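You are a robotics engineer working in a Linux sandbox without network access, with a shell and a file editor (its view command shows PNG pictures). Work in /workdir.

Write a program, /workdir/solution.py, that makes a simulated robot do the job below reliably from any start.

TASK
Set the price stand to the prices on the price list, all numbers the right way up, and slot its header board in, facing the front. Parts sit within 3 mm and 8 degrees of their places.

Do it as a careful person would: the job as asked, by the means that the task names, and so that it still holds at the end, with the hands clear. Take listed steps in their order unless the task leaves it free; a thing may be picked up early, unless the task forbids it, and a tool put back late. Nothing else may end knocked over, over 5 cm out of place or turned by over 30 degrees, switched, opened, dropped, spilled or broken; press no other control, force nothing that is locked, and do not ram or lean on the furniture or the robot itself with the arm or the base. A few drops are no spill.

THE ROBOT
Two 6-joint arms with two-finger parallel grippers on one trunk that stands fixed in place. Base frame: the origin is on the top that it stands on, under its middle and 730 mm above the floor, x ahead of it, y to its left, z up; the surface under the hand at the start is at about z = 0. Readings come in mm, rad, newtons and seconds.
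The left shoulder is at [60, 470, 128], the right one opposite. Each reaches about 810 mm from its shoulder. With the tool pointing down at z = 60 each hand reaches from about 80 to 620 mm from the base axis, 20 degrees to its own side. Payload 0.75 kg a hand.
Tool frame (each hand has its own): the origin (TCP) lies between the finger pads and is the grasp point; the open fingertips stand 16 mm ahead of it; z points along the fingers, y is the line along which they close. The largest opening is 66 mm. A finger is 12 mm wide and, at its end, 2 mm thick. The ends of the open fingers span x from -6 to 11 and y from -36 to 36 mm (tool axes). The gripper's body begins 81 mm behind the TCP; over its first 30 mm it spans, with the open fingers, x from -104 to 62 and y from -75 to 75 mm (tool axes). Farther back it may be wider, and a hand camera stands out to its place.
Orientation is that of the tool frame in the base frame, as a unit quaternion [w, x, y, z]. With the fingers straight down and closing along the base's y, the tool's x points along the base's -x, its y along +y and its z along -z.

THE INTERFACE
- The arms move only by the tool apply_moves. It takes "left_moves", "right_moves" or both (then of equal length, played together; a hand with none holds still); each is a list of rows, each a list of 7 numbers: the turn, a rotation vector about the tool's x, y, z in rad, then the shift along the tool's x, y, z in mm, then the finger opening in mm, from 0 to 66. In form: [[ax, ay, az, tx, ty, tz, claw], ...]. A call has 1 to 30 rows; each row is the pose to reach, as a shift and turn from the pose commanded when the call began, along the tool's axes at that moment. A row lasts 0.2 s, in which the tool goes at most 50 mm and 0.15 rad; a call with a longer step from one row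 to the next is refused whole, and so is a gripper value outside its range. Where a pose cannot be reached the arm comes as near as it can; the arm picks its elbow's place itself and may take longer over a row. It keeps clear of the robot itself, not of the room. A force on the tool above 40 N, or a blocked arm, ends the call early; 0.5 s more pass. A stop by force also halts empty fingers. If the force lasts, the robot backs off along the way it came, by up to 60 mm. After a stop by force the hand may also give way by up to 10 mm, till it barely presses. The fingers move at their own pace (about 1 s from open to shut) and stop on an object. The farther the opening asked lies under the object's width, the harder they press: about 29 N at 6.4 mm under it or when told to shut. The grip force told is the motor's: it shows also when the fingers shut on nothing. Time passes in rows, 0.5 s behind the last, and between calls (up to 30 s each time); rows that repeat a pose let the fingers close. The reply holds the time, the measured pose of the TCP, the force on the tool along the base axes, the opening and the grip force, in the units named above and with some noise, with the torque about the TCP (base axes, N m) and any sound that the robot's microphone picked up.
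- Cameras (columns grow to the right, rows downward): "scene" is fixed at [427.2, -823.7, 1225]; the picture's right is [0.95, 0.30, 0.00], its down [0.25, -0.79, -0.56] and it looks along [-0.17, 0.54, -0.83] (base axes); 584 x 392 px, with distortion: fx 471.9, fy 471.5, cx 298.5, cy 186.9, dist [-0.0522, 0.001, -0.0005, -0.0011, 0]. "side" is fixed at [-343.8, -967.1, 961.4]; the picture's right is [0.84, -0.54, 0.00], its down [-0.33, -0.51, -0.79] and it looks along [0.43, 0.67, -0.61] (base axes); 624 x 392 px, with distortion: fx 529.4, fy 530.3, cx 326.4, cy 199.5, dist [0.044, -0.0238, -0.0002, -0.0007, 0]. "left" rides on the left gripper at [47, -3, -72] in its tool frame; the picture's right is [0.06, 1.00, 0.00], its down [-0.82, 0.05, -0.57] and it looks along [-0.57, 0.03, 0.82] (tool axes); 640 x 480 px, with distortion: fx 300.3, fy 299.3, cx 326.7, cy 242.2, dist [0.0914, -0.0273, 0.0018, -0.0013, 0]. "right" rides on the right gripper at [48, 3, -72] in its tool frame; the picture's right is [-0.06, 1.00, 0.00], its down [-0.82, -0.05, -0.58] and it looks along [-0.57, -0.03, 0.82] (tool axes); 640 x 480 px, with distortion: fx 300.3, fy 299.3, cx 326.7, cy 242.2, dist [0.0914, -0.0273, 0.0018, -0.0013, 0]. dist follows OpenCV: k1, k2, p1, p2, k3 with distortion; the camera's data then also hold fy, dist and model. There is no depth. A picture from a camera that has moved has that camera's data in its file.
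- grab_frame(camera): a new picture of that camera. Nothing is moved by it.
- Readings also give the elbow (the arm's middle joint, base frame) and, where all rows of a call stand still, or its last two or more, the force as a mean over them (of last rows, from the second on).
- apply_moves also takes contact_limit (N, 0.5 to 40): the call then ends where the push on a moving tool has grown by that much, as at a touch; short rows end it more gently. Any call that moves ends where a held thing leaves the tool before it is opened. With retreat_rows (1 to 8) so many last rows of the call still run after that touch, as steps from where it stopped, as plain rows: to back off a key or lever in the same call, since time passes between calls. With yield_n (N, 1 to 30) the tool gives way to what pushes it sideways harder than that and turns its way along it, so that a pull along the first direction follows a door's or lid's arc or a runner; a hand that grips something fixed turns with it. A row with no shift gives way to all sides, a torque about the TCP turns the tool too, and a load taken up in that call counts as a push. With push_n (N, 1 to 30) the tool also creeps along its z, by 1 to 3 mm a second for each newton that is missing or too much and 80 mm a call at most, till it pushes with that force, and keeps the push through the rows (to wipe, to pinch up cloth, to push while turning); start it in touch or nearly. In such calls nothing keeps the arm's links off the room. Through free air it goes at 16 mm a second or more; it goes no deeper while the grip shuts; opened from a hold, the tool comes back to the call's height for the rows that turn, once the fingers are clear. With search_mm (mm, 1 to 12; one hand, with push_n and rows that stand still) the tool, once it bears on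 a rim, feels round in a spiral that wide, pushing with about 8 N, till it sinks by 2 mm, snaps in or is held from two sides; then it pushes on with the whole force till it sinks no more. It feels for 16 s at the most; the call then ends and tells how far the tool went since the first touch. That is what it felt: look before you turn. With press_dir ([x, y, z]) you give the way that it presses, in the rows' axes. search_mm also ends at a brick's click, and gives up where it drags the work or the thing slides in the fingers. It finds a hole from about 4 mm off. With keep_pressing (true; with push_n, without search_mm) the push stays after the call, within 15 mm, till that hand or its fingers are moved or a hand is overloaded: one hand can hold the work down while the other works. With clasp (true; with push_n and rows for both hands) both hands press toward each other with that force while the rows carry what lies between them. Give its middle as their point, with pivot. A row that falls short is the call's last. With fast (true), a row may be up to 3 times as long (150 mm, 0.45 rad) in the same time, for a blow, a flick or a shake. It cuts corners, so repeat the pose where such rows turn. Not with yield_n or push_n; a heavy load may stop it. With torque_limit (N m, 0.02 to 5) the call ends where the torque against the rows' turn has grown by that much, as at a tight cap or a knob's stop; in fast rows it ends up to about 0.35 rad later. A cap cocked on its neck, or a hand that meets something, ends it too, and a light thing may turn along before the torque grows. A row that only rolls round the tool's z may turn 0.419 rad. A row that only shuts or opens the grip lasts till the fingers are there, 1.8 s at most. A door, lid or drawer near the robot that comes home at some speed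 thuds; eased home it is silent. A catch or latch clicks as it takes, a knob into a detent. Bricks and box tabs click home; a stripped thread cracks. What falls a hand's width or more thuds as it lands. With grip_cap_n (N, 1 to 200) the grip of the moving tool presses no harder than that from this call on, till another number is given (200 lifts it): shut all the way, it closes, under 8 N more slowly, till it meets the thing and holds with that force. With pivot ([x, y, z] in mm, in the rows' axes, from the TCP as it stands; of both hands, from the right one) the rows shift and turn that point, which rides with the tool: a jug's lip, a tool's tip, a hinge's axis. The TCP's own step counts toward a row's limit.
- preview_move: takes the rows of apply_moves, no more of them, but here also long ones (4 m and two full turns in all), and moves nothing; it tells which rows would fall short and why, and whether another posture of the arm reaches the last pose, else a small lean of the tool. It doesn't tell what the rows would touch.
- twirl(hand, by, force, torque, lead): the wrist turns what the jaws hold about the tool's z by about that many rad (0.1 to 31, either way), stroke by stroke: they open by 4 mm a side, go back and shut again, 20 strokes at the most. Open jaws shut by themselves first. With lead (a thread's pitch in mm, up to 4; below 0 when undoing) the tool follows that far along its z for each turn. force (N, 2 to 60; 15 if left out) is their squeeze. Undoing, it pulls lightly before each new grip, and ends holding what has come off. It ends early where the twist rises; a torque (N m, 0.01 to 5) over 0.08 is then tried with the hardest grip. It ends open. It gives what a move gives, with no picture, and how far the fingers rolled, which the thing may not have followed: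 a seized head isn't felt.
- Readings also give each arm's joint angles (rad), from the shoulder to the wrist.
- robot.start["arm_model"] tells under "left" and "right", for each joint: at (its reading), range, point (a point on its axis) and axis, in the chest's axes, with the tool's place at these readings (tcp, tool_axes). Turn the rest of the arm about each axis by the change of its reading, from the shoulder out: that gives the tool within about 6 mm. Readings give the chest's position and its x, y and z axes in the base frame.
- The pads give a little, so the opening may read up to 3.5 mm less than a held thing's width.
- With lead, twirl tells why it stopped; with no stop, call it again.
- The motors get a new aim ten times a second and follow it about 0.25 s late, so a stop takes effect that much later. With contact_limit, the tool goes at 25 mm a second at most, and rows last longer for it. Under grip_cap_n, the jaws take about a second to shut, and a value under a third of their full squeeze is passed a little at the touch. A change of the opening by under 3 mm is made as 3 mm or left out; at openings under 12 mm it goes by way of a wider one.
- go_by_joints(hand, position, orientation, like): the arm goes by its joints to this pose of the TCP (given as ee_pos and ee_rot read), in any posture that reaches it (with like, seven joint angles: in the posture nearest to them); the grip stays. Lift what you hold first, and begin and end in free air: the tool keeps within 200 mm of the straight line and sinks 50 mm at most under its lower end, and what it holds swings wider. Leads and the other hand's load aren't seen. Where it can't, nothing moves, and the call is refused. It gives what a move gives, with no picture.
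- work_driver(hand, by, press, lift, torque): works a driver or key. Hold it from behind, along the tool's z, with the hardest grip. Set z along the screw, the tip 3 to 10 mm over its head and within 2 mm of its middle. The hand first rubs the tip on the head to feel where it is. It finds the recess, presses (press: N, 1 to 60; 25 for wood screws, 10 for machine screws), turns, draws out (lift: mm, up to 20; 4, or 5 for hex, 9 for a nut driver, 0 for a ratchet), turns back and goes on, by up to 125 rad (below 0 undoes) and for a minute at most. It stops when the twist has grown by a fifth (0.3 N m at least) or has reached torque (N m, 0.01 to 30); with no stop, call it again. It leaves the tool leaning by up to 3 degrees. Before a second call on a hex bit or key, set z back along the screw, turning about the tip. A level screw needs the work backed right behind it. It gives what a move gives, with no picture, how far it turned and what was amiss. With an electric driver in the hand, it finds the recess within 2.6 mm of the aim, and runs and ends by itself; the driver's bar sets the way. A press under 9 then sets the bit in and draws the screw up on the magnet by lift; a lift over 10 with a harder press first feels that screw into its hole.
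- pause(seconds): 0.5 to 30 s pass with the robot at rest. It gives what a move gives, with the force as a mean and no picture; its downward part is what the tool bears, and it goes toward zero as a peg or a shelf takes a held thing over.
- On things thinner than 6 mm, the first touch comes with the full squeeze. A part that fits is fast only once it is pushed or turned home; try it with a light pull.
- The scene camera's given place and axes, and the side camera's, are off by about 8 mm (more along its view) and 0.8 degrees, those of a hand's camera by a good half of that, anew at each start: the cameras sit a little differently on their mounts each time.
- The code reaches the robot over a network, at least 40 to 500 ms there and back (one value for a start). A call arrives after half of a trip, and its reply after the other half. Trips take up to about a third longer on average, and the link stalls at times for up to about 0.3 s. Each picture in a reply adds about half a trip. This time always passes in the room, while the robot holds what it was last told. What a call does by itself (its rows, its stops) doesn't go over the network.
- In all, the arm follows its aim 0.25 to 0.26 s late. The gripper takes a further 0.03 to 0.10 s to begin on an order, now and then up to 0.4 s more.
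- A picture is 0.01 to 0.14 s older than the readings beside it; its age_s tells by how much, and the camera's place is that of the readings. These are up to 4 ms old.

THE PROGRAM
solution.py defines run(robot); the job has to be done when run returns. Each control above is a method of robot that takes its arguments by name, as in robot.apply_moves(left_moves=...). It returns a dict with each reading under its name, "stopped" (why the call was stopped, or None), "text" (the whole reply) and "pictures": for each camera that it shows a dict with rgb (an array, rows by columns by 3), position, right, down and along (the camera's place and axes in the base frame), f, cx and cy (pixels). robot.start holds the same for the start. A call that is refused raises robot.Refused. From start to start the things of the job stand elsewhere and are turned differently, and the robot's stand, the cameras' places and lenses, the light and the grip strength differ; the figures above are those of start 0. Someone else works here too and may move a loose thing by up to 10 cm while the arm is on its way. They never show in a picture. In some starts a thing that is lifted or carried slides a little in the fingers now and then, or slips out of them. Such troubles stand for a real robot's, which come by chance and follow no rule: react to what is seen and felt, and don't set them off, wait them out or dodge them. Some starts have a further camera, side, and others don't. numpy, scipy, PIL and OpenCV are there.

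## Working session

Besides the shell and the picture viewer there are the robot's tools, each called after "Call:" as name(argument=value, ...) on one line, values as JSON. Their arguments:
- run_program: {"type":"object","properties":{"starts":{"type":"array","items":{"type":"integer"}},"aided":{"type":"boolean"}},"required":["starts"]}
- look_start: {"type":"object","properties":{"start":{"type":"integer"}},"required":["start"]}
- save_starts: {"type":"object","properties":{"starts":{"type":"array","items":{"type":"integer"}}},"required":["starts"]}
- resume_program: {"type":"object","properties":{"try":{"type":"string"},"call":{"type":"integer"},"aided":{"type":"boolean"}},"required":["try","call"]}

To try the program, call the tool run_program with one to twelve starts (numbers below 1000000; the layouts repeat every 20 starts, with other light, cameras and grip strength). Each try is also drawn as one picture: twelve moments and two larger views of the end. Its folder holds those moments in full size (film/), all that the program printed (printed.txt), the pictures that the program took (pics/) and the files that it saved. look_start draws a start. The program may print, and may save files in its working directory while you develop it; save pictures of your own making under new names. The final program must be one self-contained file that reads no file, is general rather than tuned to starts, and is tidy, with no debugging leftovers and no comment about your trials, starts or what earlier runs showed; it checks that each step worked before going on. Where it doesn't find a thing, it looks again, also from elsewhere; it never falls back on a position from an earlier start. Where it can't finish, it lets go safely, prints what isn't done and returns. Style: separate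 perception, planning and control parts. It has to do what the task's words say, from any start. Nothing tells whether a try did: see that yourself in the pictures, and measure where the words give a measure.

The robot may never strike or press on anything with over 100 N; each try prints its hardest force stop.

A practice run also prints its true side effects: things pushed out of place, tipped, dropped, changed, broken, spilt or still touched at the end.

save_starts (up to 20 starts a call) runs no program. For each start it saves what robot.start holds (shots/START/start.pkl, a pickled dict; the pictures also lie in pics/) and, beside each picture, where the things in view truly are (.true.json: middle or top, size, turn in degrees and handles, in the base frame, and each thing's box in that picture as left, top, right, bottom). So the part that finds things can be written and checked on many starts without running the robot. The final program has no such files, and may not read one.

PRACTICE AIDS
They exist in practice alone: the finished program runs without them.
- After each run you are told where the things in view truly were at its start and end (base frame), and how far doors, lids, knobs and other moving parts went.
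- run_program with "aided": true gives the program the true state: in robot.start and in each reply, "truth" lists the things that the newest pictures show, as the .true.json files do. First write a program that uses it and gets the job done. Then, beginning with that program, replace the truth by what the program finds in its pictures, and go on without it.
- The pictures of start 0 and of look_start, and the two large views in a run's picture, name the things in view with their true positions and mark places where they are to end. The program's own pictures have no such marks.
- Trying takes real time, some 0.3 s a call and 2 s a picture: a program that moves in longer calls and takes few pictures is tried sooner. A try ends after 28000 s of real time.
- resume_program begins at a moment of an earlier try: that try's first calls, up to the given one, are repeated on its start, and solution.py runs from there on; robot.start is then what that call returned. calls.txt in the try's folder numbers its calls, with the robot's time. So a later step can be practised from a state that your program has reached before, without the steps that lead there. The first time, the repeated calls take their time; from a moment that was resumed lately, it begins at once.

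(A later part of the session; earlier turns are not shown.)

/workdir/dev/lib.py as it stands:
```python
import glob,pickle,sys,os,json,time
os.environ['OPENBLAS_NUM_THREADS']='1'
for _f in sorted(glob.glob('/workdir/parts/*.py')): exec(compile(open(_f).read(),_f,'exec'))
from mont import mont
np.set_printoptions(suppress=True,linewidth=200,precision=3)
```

```bash
cd /workdir/dev && sed -n '/< survey/,$p' ../runs/013_start116/log.txt | cut -c1-170; python3 rv.py 013_start116 3 .8 12 13 14 15 16 17 18 19 20 21 22
```

```text
 30   60.1 < survey = None cpu7.8
 30   60.1 > look_at [418.7, -273.7, 42.6] [0.7, -0.2, -0.7] 190
 31   71.2   . follow l P(285.0,400.0,210.0 yaw90.0 tilt180.0) err [0.4, 0.0, 0.6] 0.17 F [1.0, -2.0, 4.0] w 66.00
 32   76.3   . follow r P(368.9,-251.2,137.9 yaw-150.0 tilt148.4) err [-0.6, 0.7, -1.4] 0.49 F [-3.0, -6.0, 0.0] w 66.00
 33   76.3   PIC 12 right
 33   76.3     sees header board slip [0.1, -0.1, 0.0] [0.3, 0.0, 0.4]
 33   76.3 < look_at = True 
 33   76.3 grips [G(R P(2.4,0.0,43.0 yaw180.0 tilt180.0) o30 c0.03) G(R P(-2.4,0.0,43.0 yaw-0.0 tilt180.0) o30 c0.03) G(R P(-5.2,0.0,42.0 yaw-0.0 tilt165.0) o30 c0.22) G(
 35   84.8 . follow r P(417.8,-276.0,120.6 yaw76.2 tilt178.9) err [-1.0, 0.5, -1.7] 0.35 F [-10.0, -4.0, -1.0] w 29.90
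 36   84.8 PIC 13 right
 36   84.8   sees  slip [0.0, 0.0, 0.0] [0.0, 0.0, 0.0]
 37   87.0 . follow r P(417.8,-276.0,102.6 yaw76.2 tilt178.9) err [-0.3, 1.0, -0.6] 0.17 F [2.0, 3.0, 3.0] w 29.90
 38   88.7 . steer r P(417.8,-276.0,92.6 yaw76.2 tilt178.9) err [1.3, -0.1, 0.2] 0.30 F [0.0, 1.0, 3.0] w 29.90
 39   88.7 PIC 14 right
 39   88.7   sees  slip [0.0, 0.0, 0.0] [0.0, 0.0, 0.0]
 40   91.8 . steer r P(417.8,-276.0,50.6 yaw76.2 tilt178.9) err [0.0, -0.5, -1.2] 0.38 F [1.0, -1.0, 3.0] w 29.90
 41   91.8 PIC 15 right
 43   93.9 PIC 16 right
 44   96.3 . follow r P(417.8,-276.6,83.2 yaw76.5 tilt178.9) err [-0.9, 0.1, -1.1] 0.25 F [1.0, 0.0, -6.0] w 3.90
 45   96.3 PIC 17 right
 46  100.9 . follow r P(393.1,-33.0,126.8 yaw81.3 tilt179.9) err [-1.4, -0.5, -1.8] 0.42 F [-12.0, -16.0, -4.0] w 3.90
 47  100.9 PIC 18 right
 47  100.9   sees price stand slip [-0.1, -0.1, -0.1] [0.6, 0.0, 0.1]
 47  100.9 view P(292.8,26.1,178.2 yaw150.0 tilt130.0)
 48  107.4 . follow l P(292.8,26.1,178.2 yaw150.0 tilt130.0) err [-0.3, 1.7, -3.3] 0.63 F [-3.0, 9.0, -0.0] w 66.00
 49  107.4 PIC 19 left
 49  107.4   sees price stand 9 0 slip [0.0, -0.2, 0.1] [0.4, 0.1, 0.3]
 49  107.4 view P(404.7,76.8,145.1 yaw120.0 tilt125.6)
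 51  118.9 . follow l P(404.7,76.8,145.1 yaw120.0 tilt125.6) err [-2.5, 2.2, -5.4] 0.73 F [-4.0, 3.0, 1.0] w 66.00
 52  118.9 PIC 20 left
 52  118.9   sees price stand 0 slip [-0.0, -0.1, 0.1] [-0.2, -0.1, 0.2]
 52  118.9 view P(402.1,73.6,136.1 yaw90.0 tilt130.0)
 53  121.9 . follow l P(402.1,73.6,136.1 yaw90.0 tilt130.0) err [-0.9, 1.0, -2.5] 0.57 F [-7.0, 6.0, -0.0] w 66.00
 54  121.9 PIC 21 left
 54  121.9   sees price stand 0 slip [-0.1, -0.1, -0.0] [0.0, -0.1, 0.2]
 54  121.9 view P(269.6,39.1,192.1 yaw150.0 tilt130.0)
 56  133.7 . follow l P(269.6,39.1,192.1 yaw150.0 tilt130.0) err [0.1, 2.9, -2.8] 0.46 F [-1.0, 10.0, -3.0] w 66.00
 57  133.7 PIC 22 left
 57  133.7   sees price stand 8 9 slip [-0.0, -0.2, 0.1] [0.5, -0.1, 0.1]
 58  140.2 . follow l P(285.0,400.0,210.0 yaw90.0 tilt180.0) err [-0.0, 0.6, 1.2] 0.51 F [5.0, -4.0, 3.0] w 66.00
 58  140.2 END cpu 10.58
```

View /workdir/v/a.png

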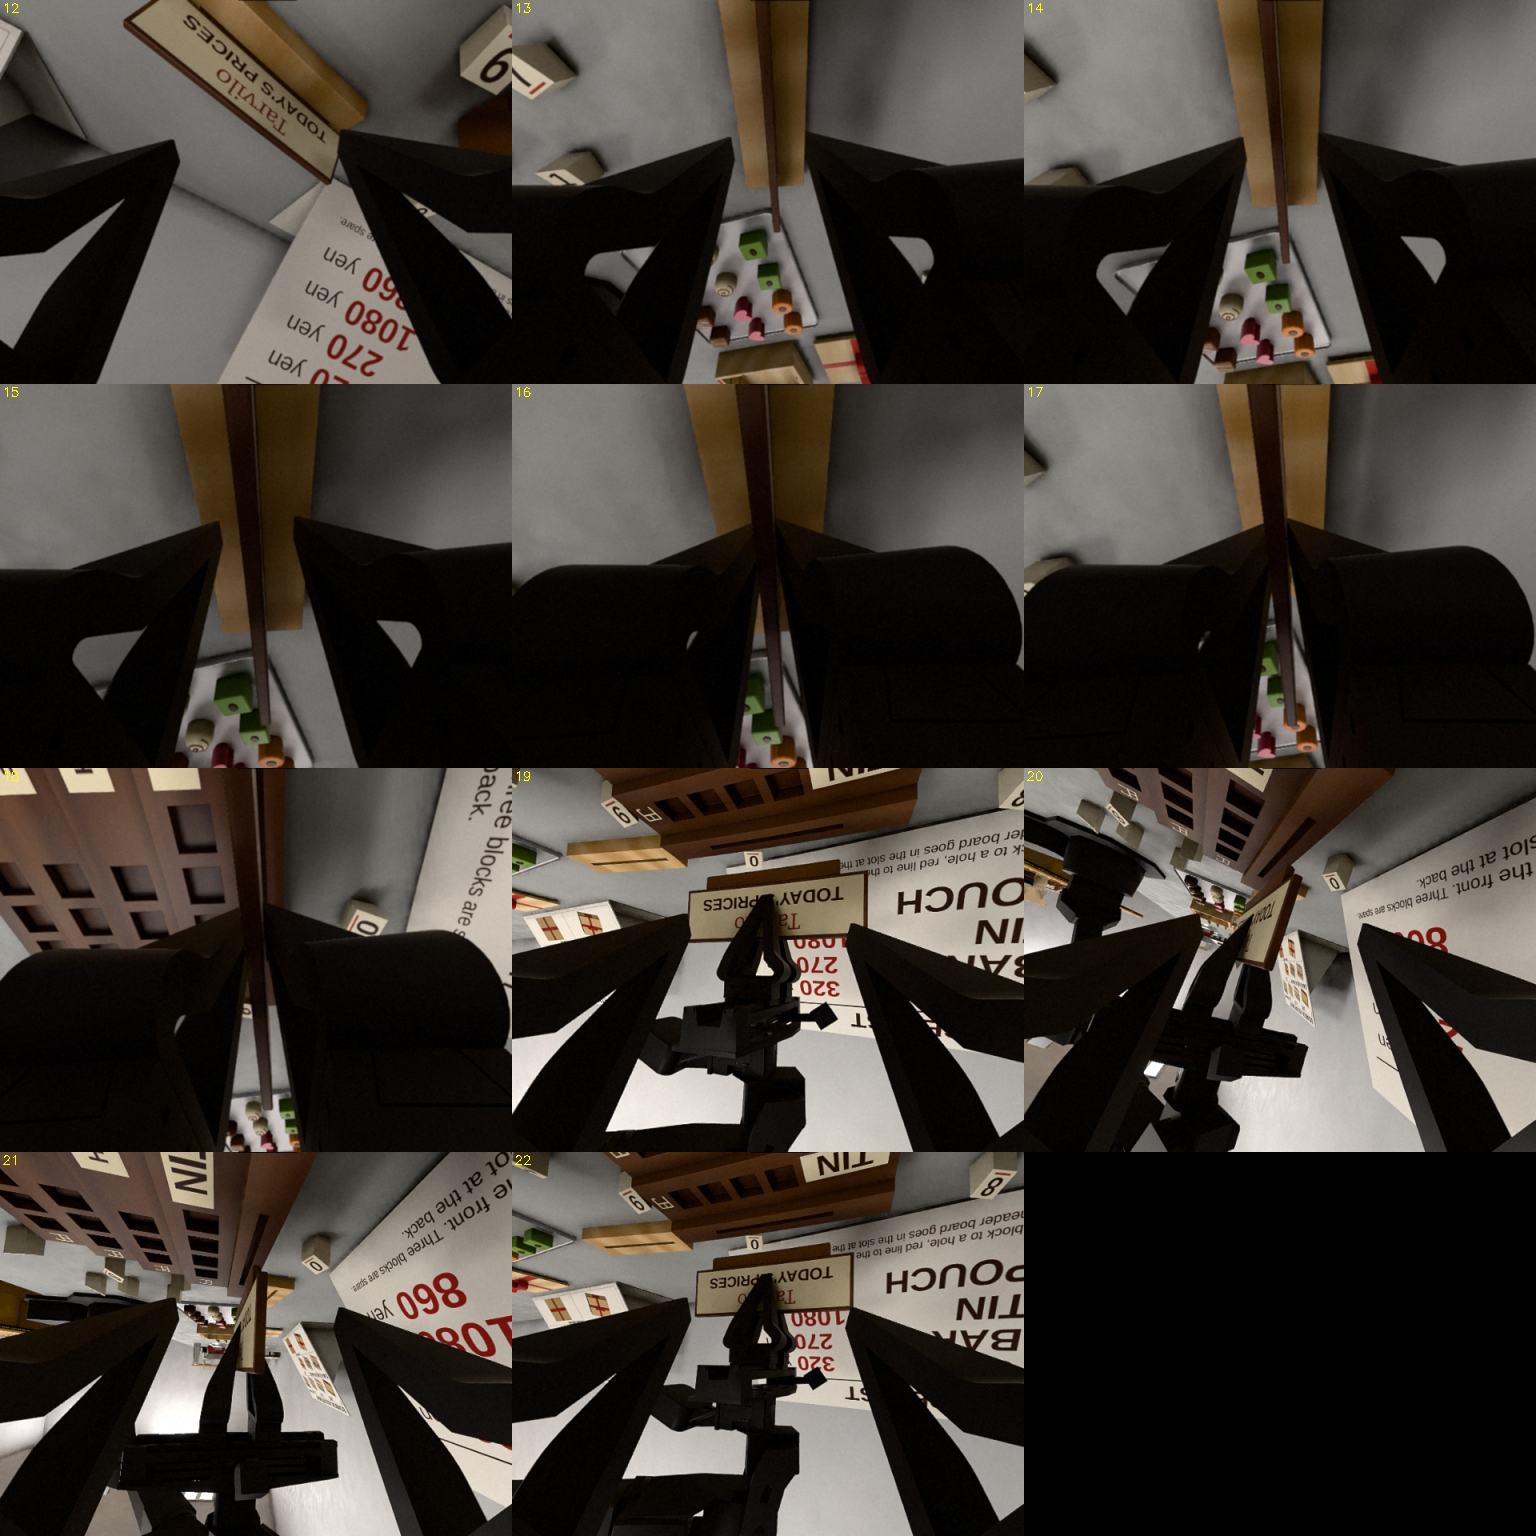

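```bash
cd /workdir && wc -l parts/*.py && cat parts/00_head.py parts/10_geometry.py parts/20_pictures.py
```

```text
   17 parts/00_head.py
  219 parts/10_geometry.py
  283 parts/20_pictures.py
   40 parts/25_hand.py
   82 parts/30_stand.py
   34 parts/35_glyphs.py
  121 parts/36_blocks.py
  135 parts/37_list.py
  188 parts/40_world.py
  141 parts/45_scene.py
  235 parts/50_planning.py
  161 parts/60_control.py
  121 parts/65_worker.py
  153 parts/70_job.py
    9 parts/90_run.py
 1939 total
"""Sets a price stand to the prices on the price list and slots its header board in.

Lengths are in mm and angles in rad. Poses are 4x4 matrices in the base frame unless
their name says otherwise.
"""
import copy
import itertools
import math
from contextlib import suppress
from dataclasses import dataclass, field
from functools import cached_property

import cv2
import numpy as np
from numpy.linalg import norm
from scipy.optimize import linear_sum_assignment
from scipy.spatial.transform import Rotation
# ======================================================================
# Geometry
# ======================================================================

UP = np.array([0.0, 0.0, 1.0])
DEG = math.pi / 180


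def pose(rotation=None, position=(0, 0, 0)):
    """A 4x4 rigid transform."""
    out = np.eye(4)
    if rotation is not None:
        out[:3, :3] = rotation
    out[:3, 3] = position
    return out


def turn(vector):
    return cv2.Rodrigues(np.array(vector, float))[0]


def turn_vector(rotation):
    skew = np.array([rotation[2, 1] - rotation[1, 2], rotation[0, 2] - rotation[2, 0],
                     rotation[1, 0] - rotation[0, 1]]) / 2
    sine, cosine = norm(skew), (np.trace(rotation) - 1) / 2
    if cosine < -0.99:
        return Rotation.from_matrix(rotation).as_rotvec()
    return skew if sine < 1e-12 else skew * math.atan2(sine, cosine) / sine


def shift(x=0.0, y=0.0, z=0.0):
    return pose(None, (x, y, z))


def flat_pose(x, y, yaw, z=0.0):
    return pose(turn((0, 0, yaw)), (x, y, z))


def yaw_of(frame):
    return math.atan2(frame[1, 0] - frame[0, 1], frame[0, 0] + frame[1, 1])


def tilt_of(frame):
    return math.acos(np.clip(frame[2, 2], -1, 1))


def inverse(frame):
    return pose(frame[:3, :3].T, -frame[:3, :3].T @ frame[:3, 3])


def twist(vector):
    """The transform of a 6-vector: rotation vector, then shift."""
    return pose(turn(vector[:3]), vector[3:6])


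def untwist(frame):
    return np.concatenate([turn_vector(frame[:3, :3]), frame[:3, 3]])


def adjoint(frame):
    """Turns a twist that is given in `frame` into the same motion in that frame's parent."""
    x, y, z = frame[:3, 3]
    out = np.zeros((6, 6))
    out[:3, :3] = out[3:, 3:] = frame[:3, :3]
    out[3:, :3] = np.array([[0, -z, y], [z, 0, -x], [-y, x, 0]]) @ frame[:3, :3]
    return out


def raised(frame, height):
    return shift(0, 0, height) @ frame


def between(one, other, part):
    step = turn_vector(one[:3, :3].T @ other[:3, :3])
    return pose(one[:3, :3] @ turn(part * step), (1 - part) * one[:3, 3] + part * other[:3, 3])


def apart(one, other):
    """The distance and the angle between two poses."""
    return norm(one[:3, 3] - other[:3, 3]), norm(turn_vector(one[:3, :3].T @ other[:3, :3]))


def close(one, other, distance, degrees):
    gap, angle = apart(one, other)
    return gap <= distance and angle <= degrees * DEG


def spread(turning, shifting):
    """The covariance of a twist, from standard deviations in degrees and mm."""
    return np.diag(np.concatenate([np.broadcast_to(turning, 3) * DEG, np.broadcast_to(shifting, 3)]) ** 2)


def carry(frame, points):
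    return np.asarray(points, float) @ frame[:3, :3].T + frame[:3, 3]


def unit(vectors):
    return vectors / np.maximum(norm(vectors, axis=-1, keepdims=True), 1e-12)


def wrap(angle):
    return (angle + math.pi) % (2 * math.pi) - math.pi


def nearest_rotation(matrix):
    u, _, v = np.linalg.svd(matrix)
    return u @ v


def grid(*axes):
    return np.stack(np.meshgrid(*axes, indexing="ij"), -1).reshape(-1, len(axes)).astype(float)


class Solid:
    """The convex body between two polygons whose corners correspond."""

    def __init__(self, bottom, top):
        self.corners, count = np.vstack([bottom, top]).astype(float), len(bottom)
        self.faces = [tuple(range(count)), tuple(range(count, 2 * count))]
        self.faces += [(k, (k + 1) % count, count + (k + 1) % count, count + k) for k in range(count)]
        first, second, third = (self.corners[[face[k] for face in self.faces]] for k in range(3))
        self.middle = self.corners.mean(0)
        self.radius = norm(self.corners - self.middle, axis=1).max()
        normals = unit(np.cross(second - first, third - second))
        self.normals = normals * np.sign((normals * (first - self.middle)).sum(1, keepdims=True))
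        self.offsets = (self.normals @ self.corners.T).max(1)

    @classmethod
    def box(cls, low, high):
        ring = ((low[0], low[1]), (high[0], low[1]), (high[0], high[1]), (low[0], high[1]))
        return cls(*([(x, y, z) for x, y in ring] for z in (low[2], high[2])))

    @classmethod
    def octagon(cls, half_width, height):
        ring = [turn((0, 0, angle * DEG))[:, 0] * half_width / math.cos(22.5 * DEG) for angle in np.arange(22.5, 360, 45)]
        return cls(ring, ring + height * UP)

    @cached_property
    def wire(self):
        """Points along all edges."""
        spacing = np.clip(self.radius / 9, 4, 14)
        return np.vstack([np.linspace(a, b, 2 + int(math.dist(a, b) / spacing))[1:-1] for a, b, _, _ in self.ridges()]
                         + [self.corners])

    def distance(self, points):
        """Distance to the nearest face's plane; negative inside."""
        return (points @ self.normals.T - self.offsets).max(-1)

    def hides(self, points, eye, margin):
        """Whether the body, grown by the margin, lies between the points and the eye."""
        gap = self.offsets + margin - points @ self.normals.T
        rate = (eye - points) @ self.normals.T
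        crossing = gap / np.where(np.abs(rate) < 1e-9, 1e-9, rate)
        enters = np.where(rate < 0, crossing, 0).max(1)
        leaves = np.where(rate >= 0, crossing, 1).min(1)
        return np.maximum(enters, 0) < np.minimum(leaves, 1)

    def ridges(self):
        """Each edge's two ends and the normals of its two faces."""
        sides = {}
        for normal, face in zip(self.normals, self.faces):
            for ends in zip(face, face[1:] + face[:1]):
                sides.setdefault(tuple(sorted(ends)), []).append(normal)
        return [(self.corners[a], self.corners[b], *normals) for (a, b), normals in sides.items()]


class Kinematics:
    """One arm. Its six angles are waist, upper arm and elbow pitch, forearm roll,
    wrist pitch and wrist roll, all zero with the arm stretched out along x."""

    USED = [0, 1, 3, 4, 5, 6]
    AXES = np.array([[0, 0, 1], [0, 1, 0], [0, 1, 0], [1, 0, 0], [0, 1, 0], [1, 0, 0]], float)
    FLANGE = np.array([[0, 0, 1], [0, 1, 0], [-1, 0, 0]], float)

    def __init__(self, model, chest_height):
        point, axis = np.array(model["point"])[self.USED], np.array(model["axis"])[self.USED]
        tool_axes = np.array(model["tool_axes"]).T
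        self.shoulder = point[1] + chest_height * UP
        self.upper, self.fore = norm(point[2] - point[1]), norm(point[4] - point[2])
        self.hand = (np.array(model["tcp"]) - point[4]) @ tool_axes
        angles = self.solve(pose(tool_axes, np.array(model["tcp"]) + chest_height * UP))
        self.sign = np.sign((self.chain(angles)[2] * axis).sum(1))
        self.zero = wrap(angles - self.sign * np.array(model["at"])[self.USED])
        self.limits = np.sort(self.sign[:, None] * np.array(model["range"])[self.USED] + self.zero[:, None])

    def from_readings(self, readings):
        return self.zero + self.sign * np.array(readings)[self.USED]

    def chain(self, angles):
        """The tool's pose, and a point on each joint's axis and that axis."""
        rotation, position = np.eye(3), self.shoulder
        points, axes = [], []
        for angle, axis, length in zip(angles, self.AXES, (0, self.upper, self.fore, 0, 0, 0)):
            points.append(position)
            axes.append(rotation @ axis)
            rotation = rotation @ turn(axis * angle)
            position = position + length * rotation[:, 0]
        rotation = rotation @ self.FLANGE
        return pose(rotation, position + rotation @ self.hand), np.array(points), np.array(axes)

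    def tool(self, angles):
        return self.chain(angles)[0]

    def slack(self, angles):
        """How much farther the arm could stretch."""
        return self.upper + self.fore - math.hypot(self.upper + self.fore * math.cos(angles[2]),
                                                   self.fore * math.sin(angles[2]))

    def solve(self, tool):
        """The angles for a pose, elbow up; for a pose out of reach, the stretched arm's."""
        wrist = carry(tool, -self.hand) - self.shoulder
        waist = math.atan2(wrist[1], wrist[0])
        bend = math.acos(np.clip((wrist @ wrist - self.upper ** 2 - self.fore ** 2)
                                 / (2 * self.upper * self.fore), -1, 1))
        lift = (-math.atan2(wrist[2], math.hypot(wrist[0], wrist[1]))
                - math.atan2(self.fore * math.sin(bend), self.upper + self.fore * math.cos(bend)))
        rest = (turn((0, 0, waist)) @ turn((0, lift + bend, 0))).T @ tool[:3, :3] @ self.FLANGE.T
        return np.array([waist, lift, bend, math.atan2(rest[1, 0], -rest[2, 0]),
                         math.acos(np.clip(rest[0, 0], -1, 1)), math.atan2(rest[0, 1], rest[0, 2])])
# ======================================================================
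# Perception: pictures, and fitting a model's edges to them
# ======================================================================

RED, GREEN, BLUE = np.eye(3)
WOOD_SHADE = np.array([1.2, 0.8, 0.0])


class View:
    """One picture and its lens."""

    def __init__(self, picture):
        self.rgb = np.asarray(picture["rgb"], np.float32)
        self.focal = np.array([picture["f"], picture.get("fy", picture["f"])])
        self.centre = np.array([picture["cx"], picture["cy"]])
        self.distortion = np.array(picture.get("dist", np.zeros(5)), float)
        axes = np.column_stack([picture["right"], picture["down"], picture["along"]])
        self.told = pose(nearest_rotation(axes), picture["position"])
        self.camera = self.told
        self.covered = np.zeros(self.rgb.shape[:2], np.uint8)
        self.white = np.ones(3, np.float32)

    @cached_property
    def smooth(self):
        return cv2.GaussianBlur(self.rgb, (0, 0), 0.7)

    def _tint(self, one, other):
        balanced = cv2.GaussianBlur(self.rgb / self.white, (0, 0), 1.2)
        return (balanced[..., one] - balanced[..., other]) / (balanced[..., one] + balanced[..., other] + 8)

    @cached_property
    def redness(self):
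        return self._tint(0, 1)

    @cached_property
    def woodness(self):
        """Per pixel, from 0 for grey, cream or black to 1 for brown."""
        return np.clip((self.redness - 0.04) / 0.06, 0, 1)

    @cached_property
    def creaminess(self):
        """Per pixel, from 0 for grey, brown or black to 1 for cream."""
        lit = self.smooth[..., 1] > 0.3 * np.percentile(self.smooth[::4, ::4, 1], 85)
        return np.clip((self._tint(1, 2) - 0.015) / 0.02, 0, 1) * (1 - self.woodness) * lit

    def project(self, points):
        """Pixels of points that are given in the camera's frame."""
        flat = np.clip(points[..., :2] / np.maximum(points[..., 2:], 1e-3), -50, 50)
        x, y = flat[..., 0], flat[..., 1]
        k1, k2, p1, p2, _ = self.distortion
        square = np.minimum(x * x + y * y, 2.0)
        scale = 1 + k1 * square + k2 * square ** 2
        return np.stack([x * scale + 2 * p1 * x * y + p2 * (square + 2 * x * x),
                         y * scale + 2 * p2 * x * y + p1 * (square + 2 * y * y)], -1) * self.focal + self.centre

    def pixels(self, points):
        """Pixels of points that are given in the base frame."""
        return self.project(carry(inverse(self.camera), points))

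    def rays(self, pixels):
        """Lines of sight in the camera's frame, scaled to depth 1."""
        matrix = np.array([[self.focal[0], 0, self.centre[0]], [0, self.focal[1], self.centre[1]], [0, 0, 1]])
        flat = cv2.undistortPoints(np.array(pixels, float).reshape(-1, 1, 2), matrix, self.distortion)[:, 0]
        return np.column_stack([flat, np.ones(len(flat))])

    def at_height(self, pixels, height):
        """Where lines of sight meet a level plane."""
        ways, eye = self.rays(pixels) @ self.camera[:3, :3].T, self.camera[:3, 3]
        return eye + ways * ((height - eye[2]) / np.minimum(ways[:, 2:], -1e-3))

    def shows(self, pixels, margin=2):
        height, width = self.covered.shape
        u, v = pixels[..., 0], pixels[..., 1]
        inside = (u >= margin) & (u <= width - 1 - margin) & (v >= margin + 1) & (v <= height - 1 - margin)
        return inside & (self.covered[np.clip(v, 0, height - 1).astype(int), np.clip(u, 0, width - 1).astype(int)] == 0)


def colour_cast(views):
    """A camera's colour of grey, which is what most of its pictures show."""
    colours = np.vstack([view.smooth[::8, ::8][view.covered[::8, ::8] == 0] for view in views])
    colours = colours[colours[:, 1] > 0.8 * np.median(colours[:, 1])]
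    return np.median(colours / colours[:, 1:2], 0)


def sample(image, pixels):
    """The image's values at any array of pixel positions."""
    flat = np.asarray(pixels, np.float32).reshape(-1, 2)
    count = len(flat)
    padded = np.zeros((count // 1024 + 1, 1024, 2), np.float32)
    padded.reshape(-1, 2)[:count] = flat
    values = cv2.remap(image, padded, None, cv2.INTER_LINEAR, borderMode=cv2.BORDER_REPLICATE)
    return values.reshape((-1,) + image.shape[2:])[:count].reshape(pixels.shape[:-1] + image.shape[2:])


def disc(size):
    return cv2.getStructuringElement(cv2.MORPH_ELLIPSE, (size, size))


def standardised(values):
    """Rows with zero mean and unit length, so that dot products are correlations."""
    return unit(values - values.mean(-1, keepdims=True))


PRINTED, OUTLINE, CREASE, STROKE = range(4)


class Edges:
    """Points along a model's edges.

    PRINTED edges and bright STROKEs lie in one face. An OUTLINE counts where just one
    of its two faces is seen, a CREASE where both are. `colour` weighs red, green and
    blue into a value that rises toward `rising`, or either way where that is zero.
    """

    def __init__(self, lines):
        rows = []
        for group, (start, end, count, kind, rising, colour, faces) in enumerate(lines):
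            start, end = np.array(start, float), np.array(end, float)
            for part in (np.arange(count) + 1) / (count + 1):
                rows.append((start + part * (end - start), unit(end - start), kind, rising, colour,
                             faces[0], faces[-1], group))
        (self.points, self.along, self.kind, self.rising, self.colour,
         self.face, self.other_face, self.group) = (np.array(column) for column in zip(*rows))

    def facing(self, eye):
        sight = unit(eye - self.points)
        one, other = (sight * self.face).sum(1), (sight * self.other_face).sum(1)
        least, most = np.minimum(one, other), np.maximum(one, other)
        return np.where(self.kind == OUTLINE, (least < 0) & (most > 0.08), least > 0.15)


def rectangle(corner, first, second, spacing, inward, colour):
    """The four PRINTED lines of a rectangle whose normal is first x second."""
    corner, first, second = (np.array(v, float) for v in (corner, first, second))
    normal = unit(np.cross(first, second))
    sides = [(corner, first, second), (corner + second, first, -second),
             (corner, second, first), (corner + first, second, -first)]
    return [(start, start + run, max(1, round(norm(run) / spacing)), PRINTED, inward * unit(across), colour, [normal])
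            for start, run, across in sides]


@dataclass
class Matches:
    """For each edge point in view, the strongest edges of the picture across it."""
    index: np.ndarray
    pixels: np.ndarray
    normals: np.ndarray
    offsets: np.ndarray
    strengths: np.ndarray


def match_edges(view, edges, seen_as, reach, screens=()):
    """Searches `reach` pixels across the edges of a model that lies at `seen_as` in the
    camera's frame. Screens are (solid, its pose in the model's frame, margin)."""
    eye = inverse(seen_as)[:3, 3]
    points = carry(seen_as, edges.points)
    pixels = view.project(points)
    usable = edges.facing(eye) & (points[:, 2] > 20) & view.shows(pixels, 3)
    for solid, place, margin in screens:
        local = inverse(place)
        usable[usable] = ~solid.hides(carry(local, edges.points[usable]), carry(local, eye), margin)
    index = np.flatnonzero(usable)
    points, pixels = points[index], pixels[index]
    along = unit(view.project(points + 0.1 * edges.along[index] @ seen_as[:3, :3].T) - pixels)
    normals = np.column_stack([-along[:, 1], along[:, 0]])
    side = (normals * (view.project(points + 0.1 * edges.rising[index] @ seen_as[:3, :3].T) - pixels)).sum(1)
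    normals[side < 0] *= -1

    steps = np.arange(-reach - 3.5, reach + 3.6, 0.5)
    patch = (pixels[:, None, None] + steps[:, None, None] * normals[:, None, None]
             + np.array([-1.5, 0, 1.5])[:, None] * along[:, None, None])
    profile = (sample(view.smooth, patch).mean(2) * edges.colour[index, None]).sum(-1)
    slope = profile[:, 8:-4] - profile[:, 4:-8]
    ridge = profile[:, 6:-6] - (profile[:, 12:] + profile[:, :-12]) / 2 - np.abs(profile[:, 12:] - profile[:, :-12]) / 2
    signed = edges.rising[index].any(1)[:, None]
    response = np.where((edges.kind[index] == STROKE)[:, None], ridge, np.where(signed, slope, np.abs(slope)))

    before, at, after = response[:, :-2], response[:, 1:-1], response[:, 2:]
    free = view.shows(patch[:, 7:-7, 1], 1)
    strengths = np.where((at >= before) & (at > after) & (at > 2.5) & free, at, 0)
    offsets = steps[7:-7] + 0.25 * (before - after) / np.minimum(before - 2 * at + after, -1e-3)
    best = np.argsort(-strengths, 1)[:, :3]
    return Matches(index, pixels, normals, np.take_along_axis(offsets, best, 1), np.take_along_axis(strengths, best, 1))


def pixel_slopes(view, seen_as, points):
    """Pixels of model points, and how they move with a twist of the model in its own frame."""
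    moves = np.concatenate([np.cross(np.eye(3), points[:, None]) * 1e-4,
                            np.broadcast_to(np.eye(3) * 1e-2, (len(points), 3, 3))], 1)
    pixels = view.project(carry(seen_as, points))
    moved = view.project(carry(seen_as, points[:, None] + moves))
    return pixels, (moved - pixels[:, None]) / np.repeat([1e-4, 1e-2], 3)[:, None]


@dataclass
class Fit:
    """A model's pose in a camera's frame, with the information matrix of a twist of it."""
    seen_as: np.ndarray
    information: np.ndarray
    visible: np.ndarray
    agreeing: np.ndarray

    @property
    def share(self):
        return len(self.agreeing) / max(len(self.visible), 1)


def fit_edges(view, edges, guess, doubt, reaches, screens=(), start=None):
    """Refines the pose `guess`, of covariance `doubt`, with ever shorter searches."""
    seen_as, stiffness = guess if start is None else start, np.linalg.inv(doubt)
    for reach in reaches:
        found = match_edges(view, edges, seen_as, reach, screens)
        if len(found.index) < 6:
            return Fit(seen_as, np.zeros((6, 6)), found.index, found.index[:0])
        rows = np.arange(len(found.index))
        trust = np.minimum(found.strengths / 12, 1) * found.strengths / np.maximum(found.strengths[:, :1], 1e-6)
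        for scale in np.maximum(reach * np.array([0.6, 0.4, 0.25, 0.15]), 0.6):
            pixels, slopes = pixel_slopes(view, seen_as, edges.points[found.index])
            slopes = (slopes * found.normals[:, None]).sum(-1)
            misses = found.offsets - ((pixels - found.pixels) * found.normals).sum(1)[:, None]
            weights = trust / (1 + (misses / (1.5 * scale)) ** 2) ** 2
            choice = weights.argmax(1)
            miss, weight = misses[rows, choice], weights[rows, choice] / scale ** 2
            information = slopes.T @ (slopes * weight[:, None])
            pull = slopes.T @ (weight * miss) + stiffness @ untwist(inverse(seen_as) @ guess)
            seen_as = seen_as @ twist(np.linalg.solve(information + stiffness, pull))
    return Fit(seen_as, information, found.index, found.index[(np.abs(miss) < 1.2) & (trust[rows, choice] > 0.15)])


def doubt_of(seen_as, camera_doubt):
    """The covariance that a camera's own doubt gives to the pose of a thing it sees."""
    transfer = adjoint(inverse(seen_as))
    return transfer @ camera_doubt @ transfer.T


def gather(views, images, points, normal):
    """The images' mean at points of a surface, each view weighed by how finely it shows them."""
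    total, weights = 0.0, 0.0
    for view, image in zip(views, images):
        seen = carry(inverse(view.camera), points)
        pixels = view.project(seen)
        fineness = np.maximum((view.camera[:3, 3] - points) @ normal, 0) * 9e4 / np.maximum(seen[..., 2], 60) ** 3
        weight = fineness * (view.shows(pixels) & (seen[..., 2] > 40))
        total, weights = total + weight * sample(image, pixels), weights + weight
    return (total / (weights + 0.02)).astype(np.float32)


class Shape:
    """A large thing of known shape that stands level on the table. Its `probes` are points
    at which its `evidence` counts for or against it."""

    screens = ()
    FACE, REST_HEIGHT = UP, 0.0

    def track(self, view, place, doubt, reaches, screens=()):
        """Fits the thing near where it is thought to be; None if it isn't there."""
        guess = inverse(view.camera) @ place
        screens = [(solid, inverse(place) @ where, margin) for solid, where, margin in screens]
        fit = fit_edges(view, self.edges, guess, doubt, reaches, [*self.screens, *screens])
        return fit if self.proves(fit) else None

    def candidates(self, views, count):
        """The poses at which the probes gather the most evidence."""
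        cell = 4.0
        border = math.ceil(norm(self.probes[:, :2], axis=1).max() / cell)
        xs, ys = np.arange(60, 720, cell), np.arange(-560, 560, cell)
        wide = [axis[0] + cell * (np.arange(len(axis) + 2 * border) - border) for axis in (xs, ys)]
        images = [self.evidence(view) for view in views]
        maps = {height: cv2.blur(gather(views, images, grid(*wide, [height + self.REST_HEIGHT]), self.FACE)
                                 .reshape(len(wide[0]), -1), (3, 3)) for height in set(self.probes[:, 2])}
        peaks = []
        for yaw in np.arange(0, 360, 4) * DEG:
            cells = np.round(carry(flat_pose(0, 0, yaw), self.probes)[:, :2] / cell).astype(int) + border
            score = np.zeros((len(xs), len(ys)), np.float32)
            for (i, j), height, weight in zip(cells, self.probes[:, 2], self.probe_weights):
                cv2.scaleAdd(maps[height][i:i + len(xs), j:j + len(ys)], float(weight), score, score)
            i, j = np.unravel_index(score.argmax(), score.shape)
            peaks.append((score[i, j], xs[i], ys[j], yaw, self.REST_HEIGHT))
        chosen = []
        for score, *peak in sorted(peaks, reverse=True):
            if score > 0 and not any(close(flat_pose(*peak), other, 30, 10) for other in chosen):
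                chosen.append(flat_pose(*peak))
        return chosen[:count]
```

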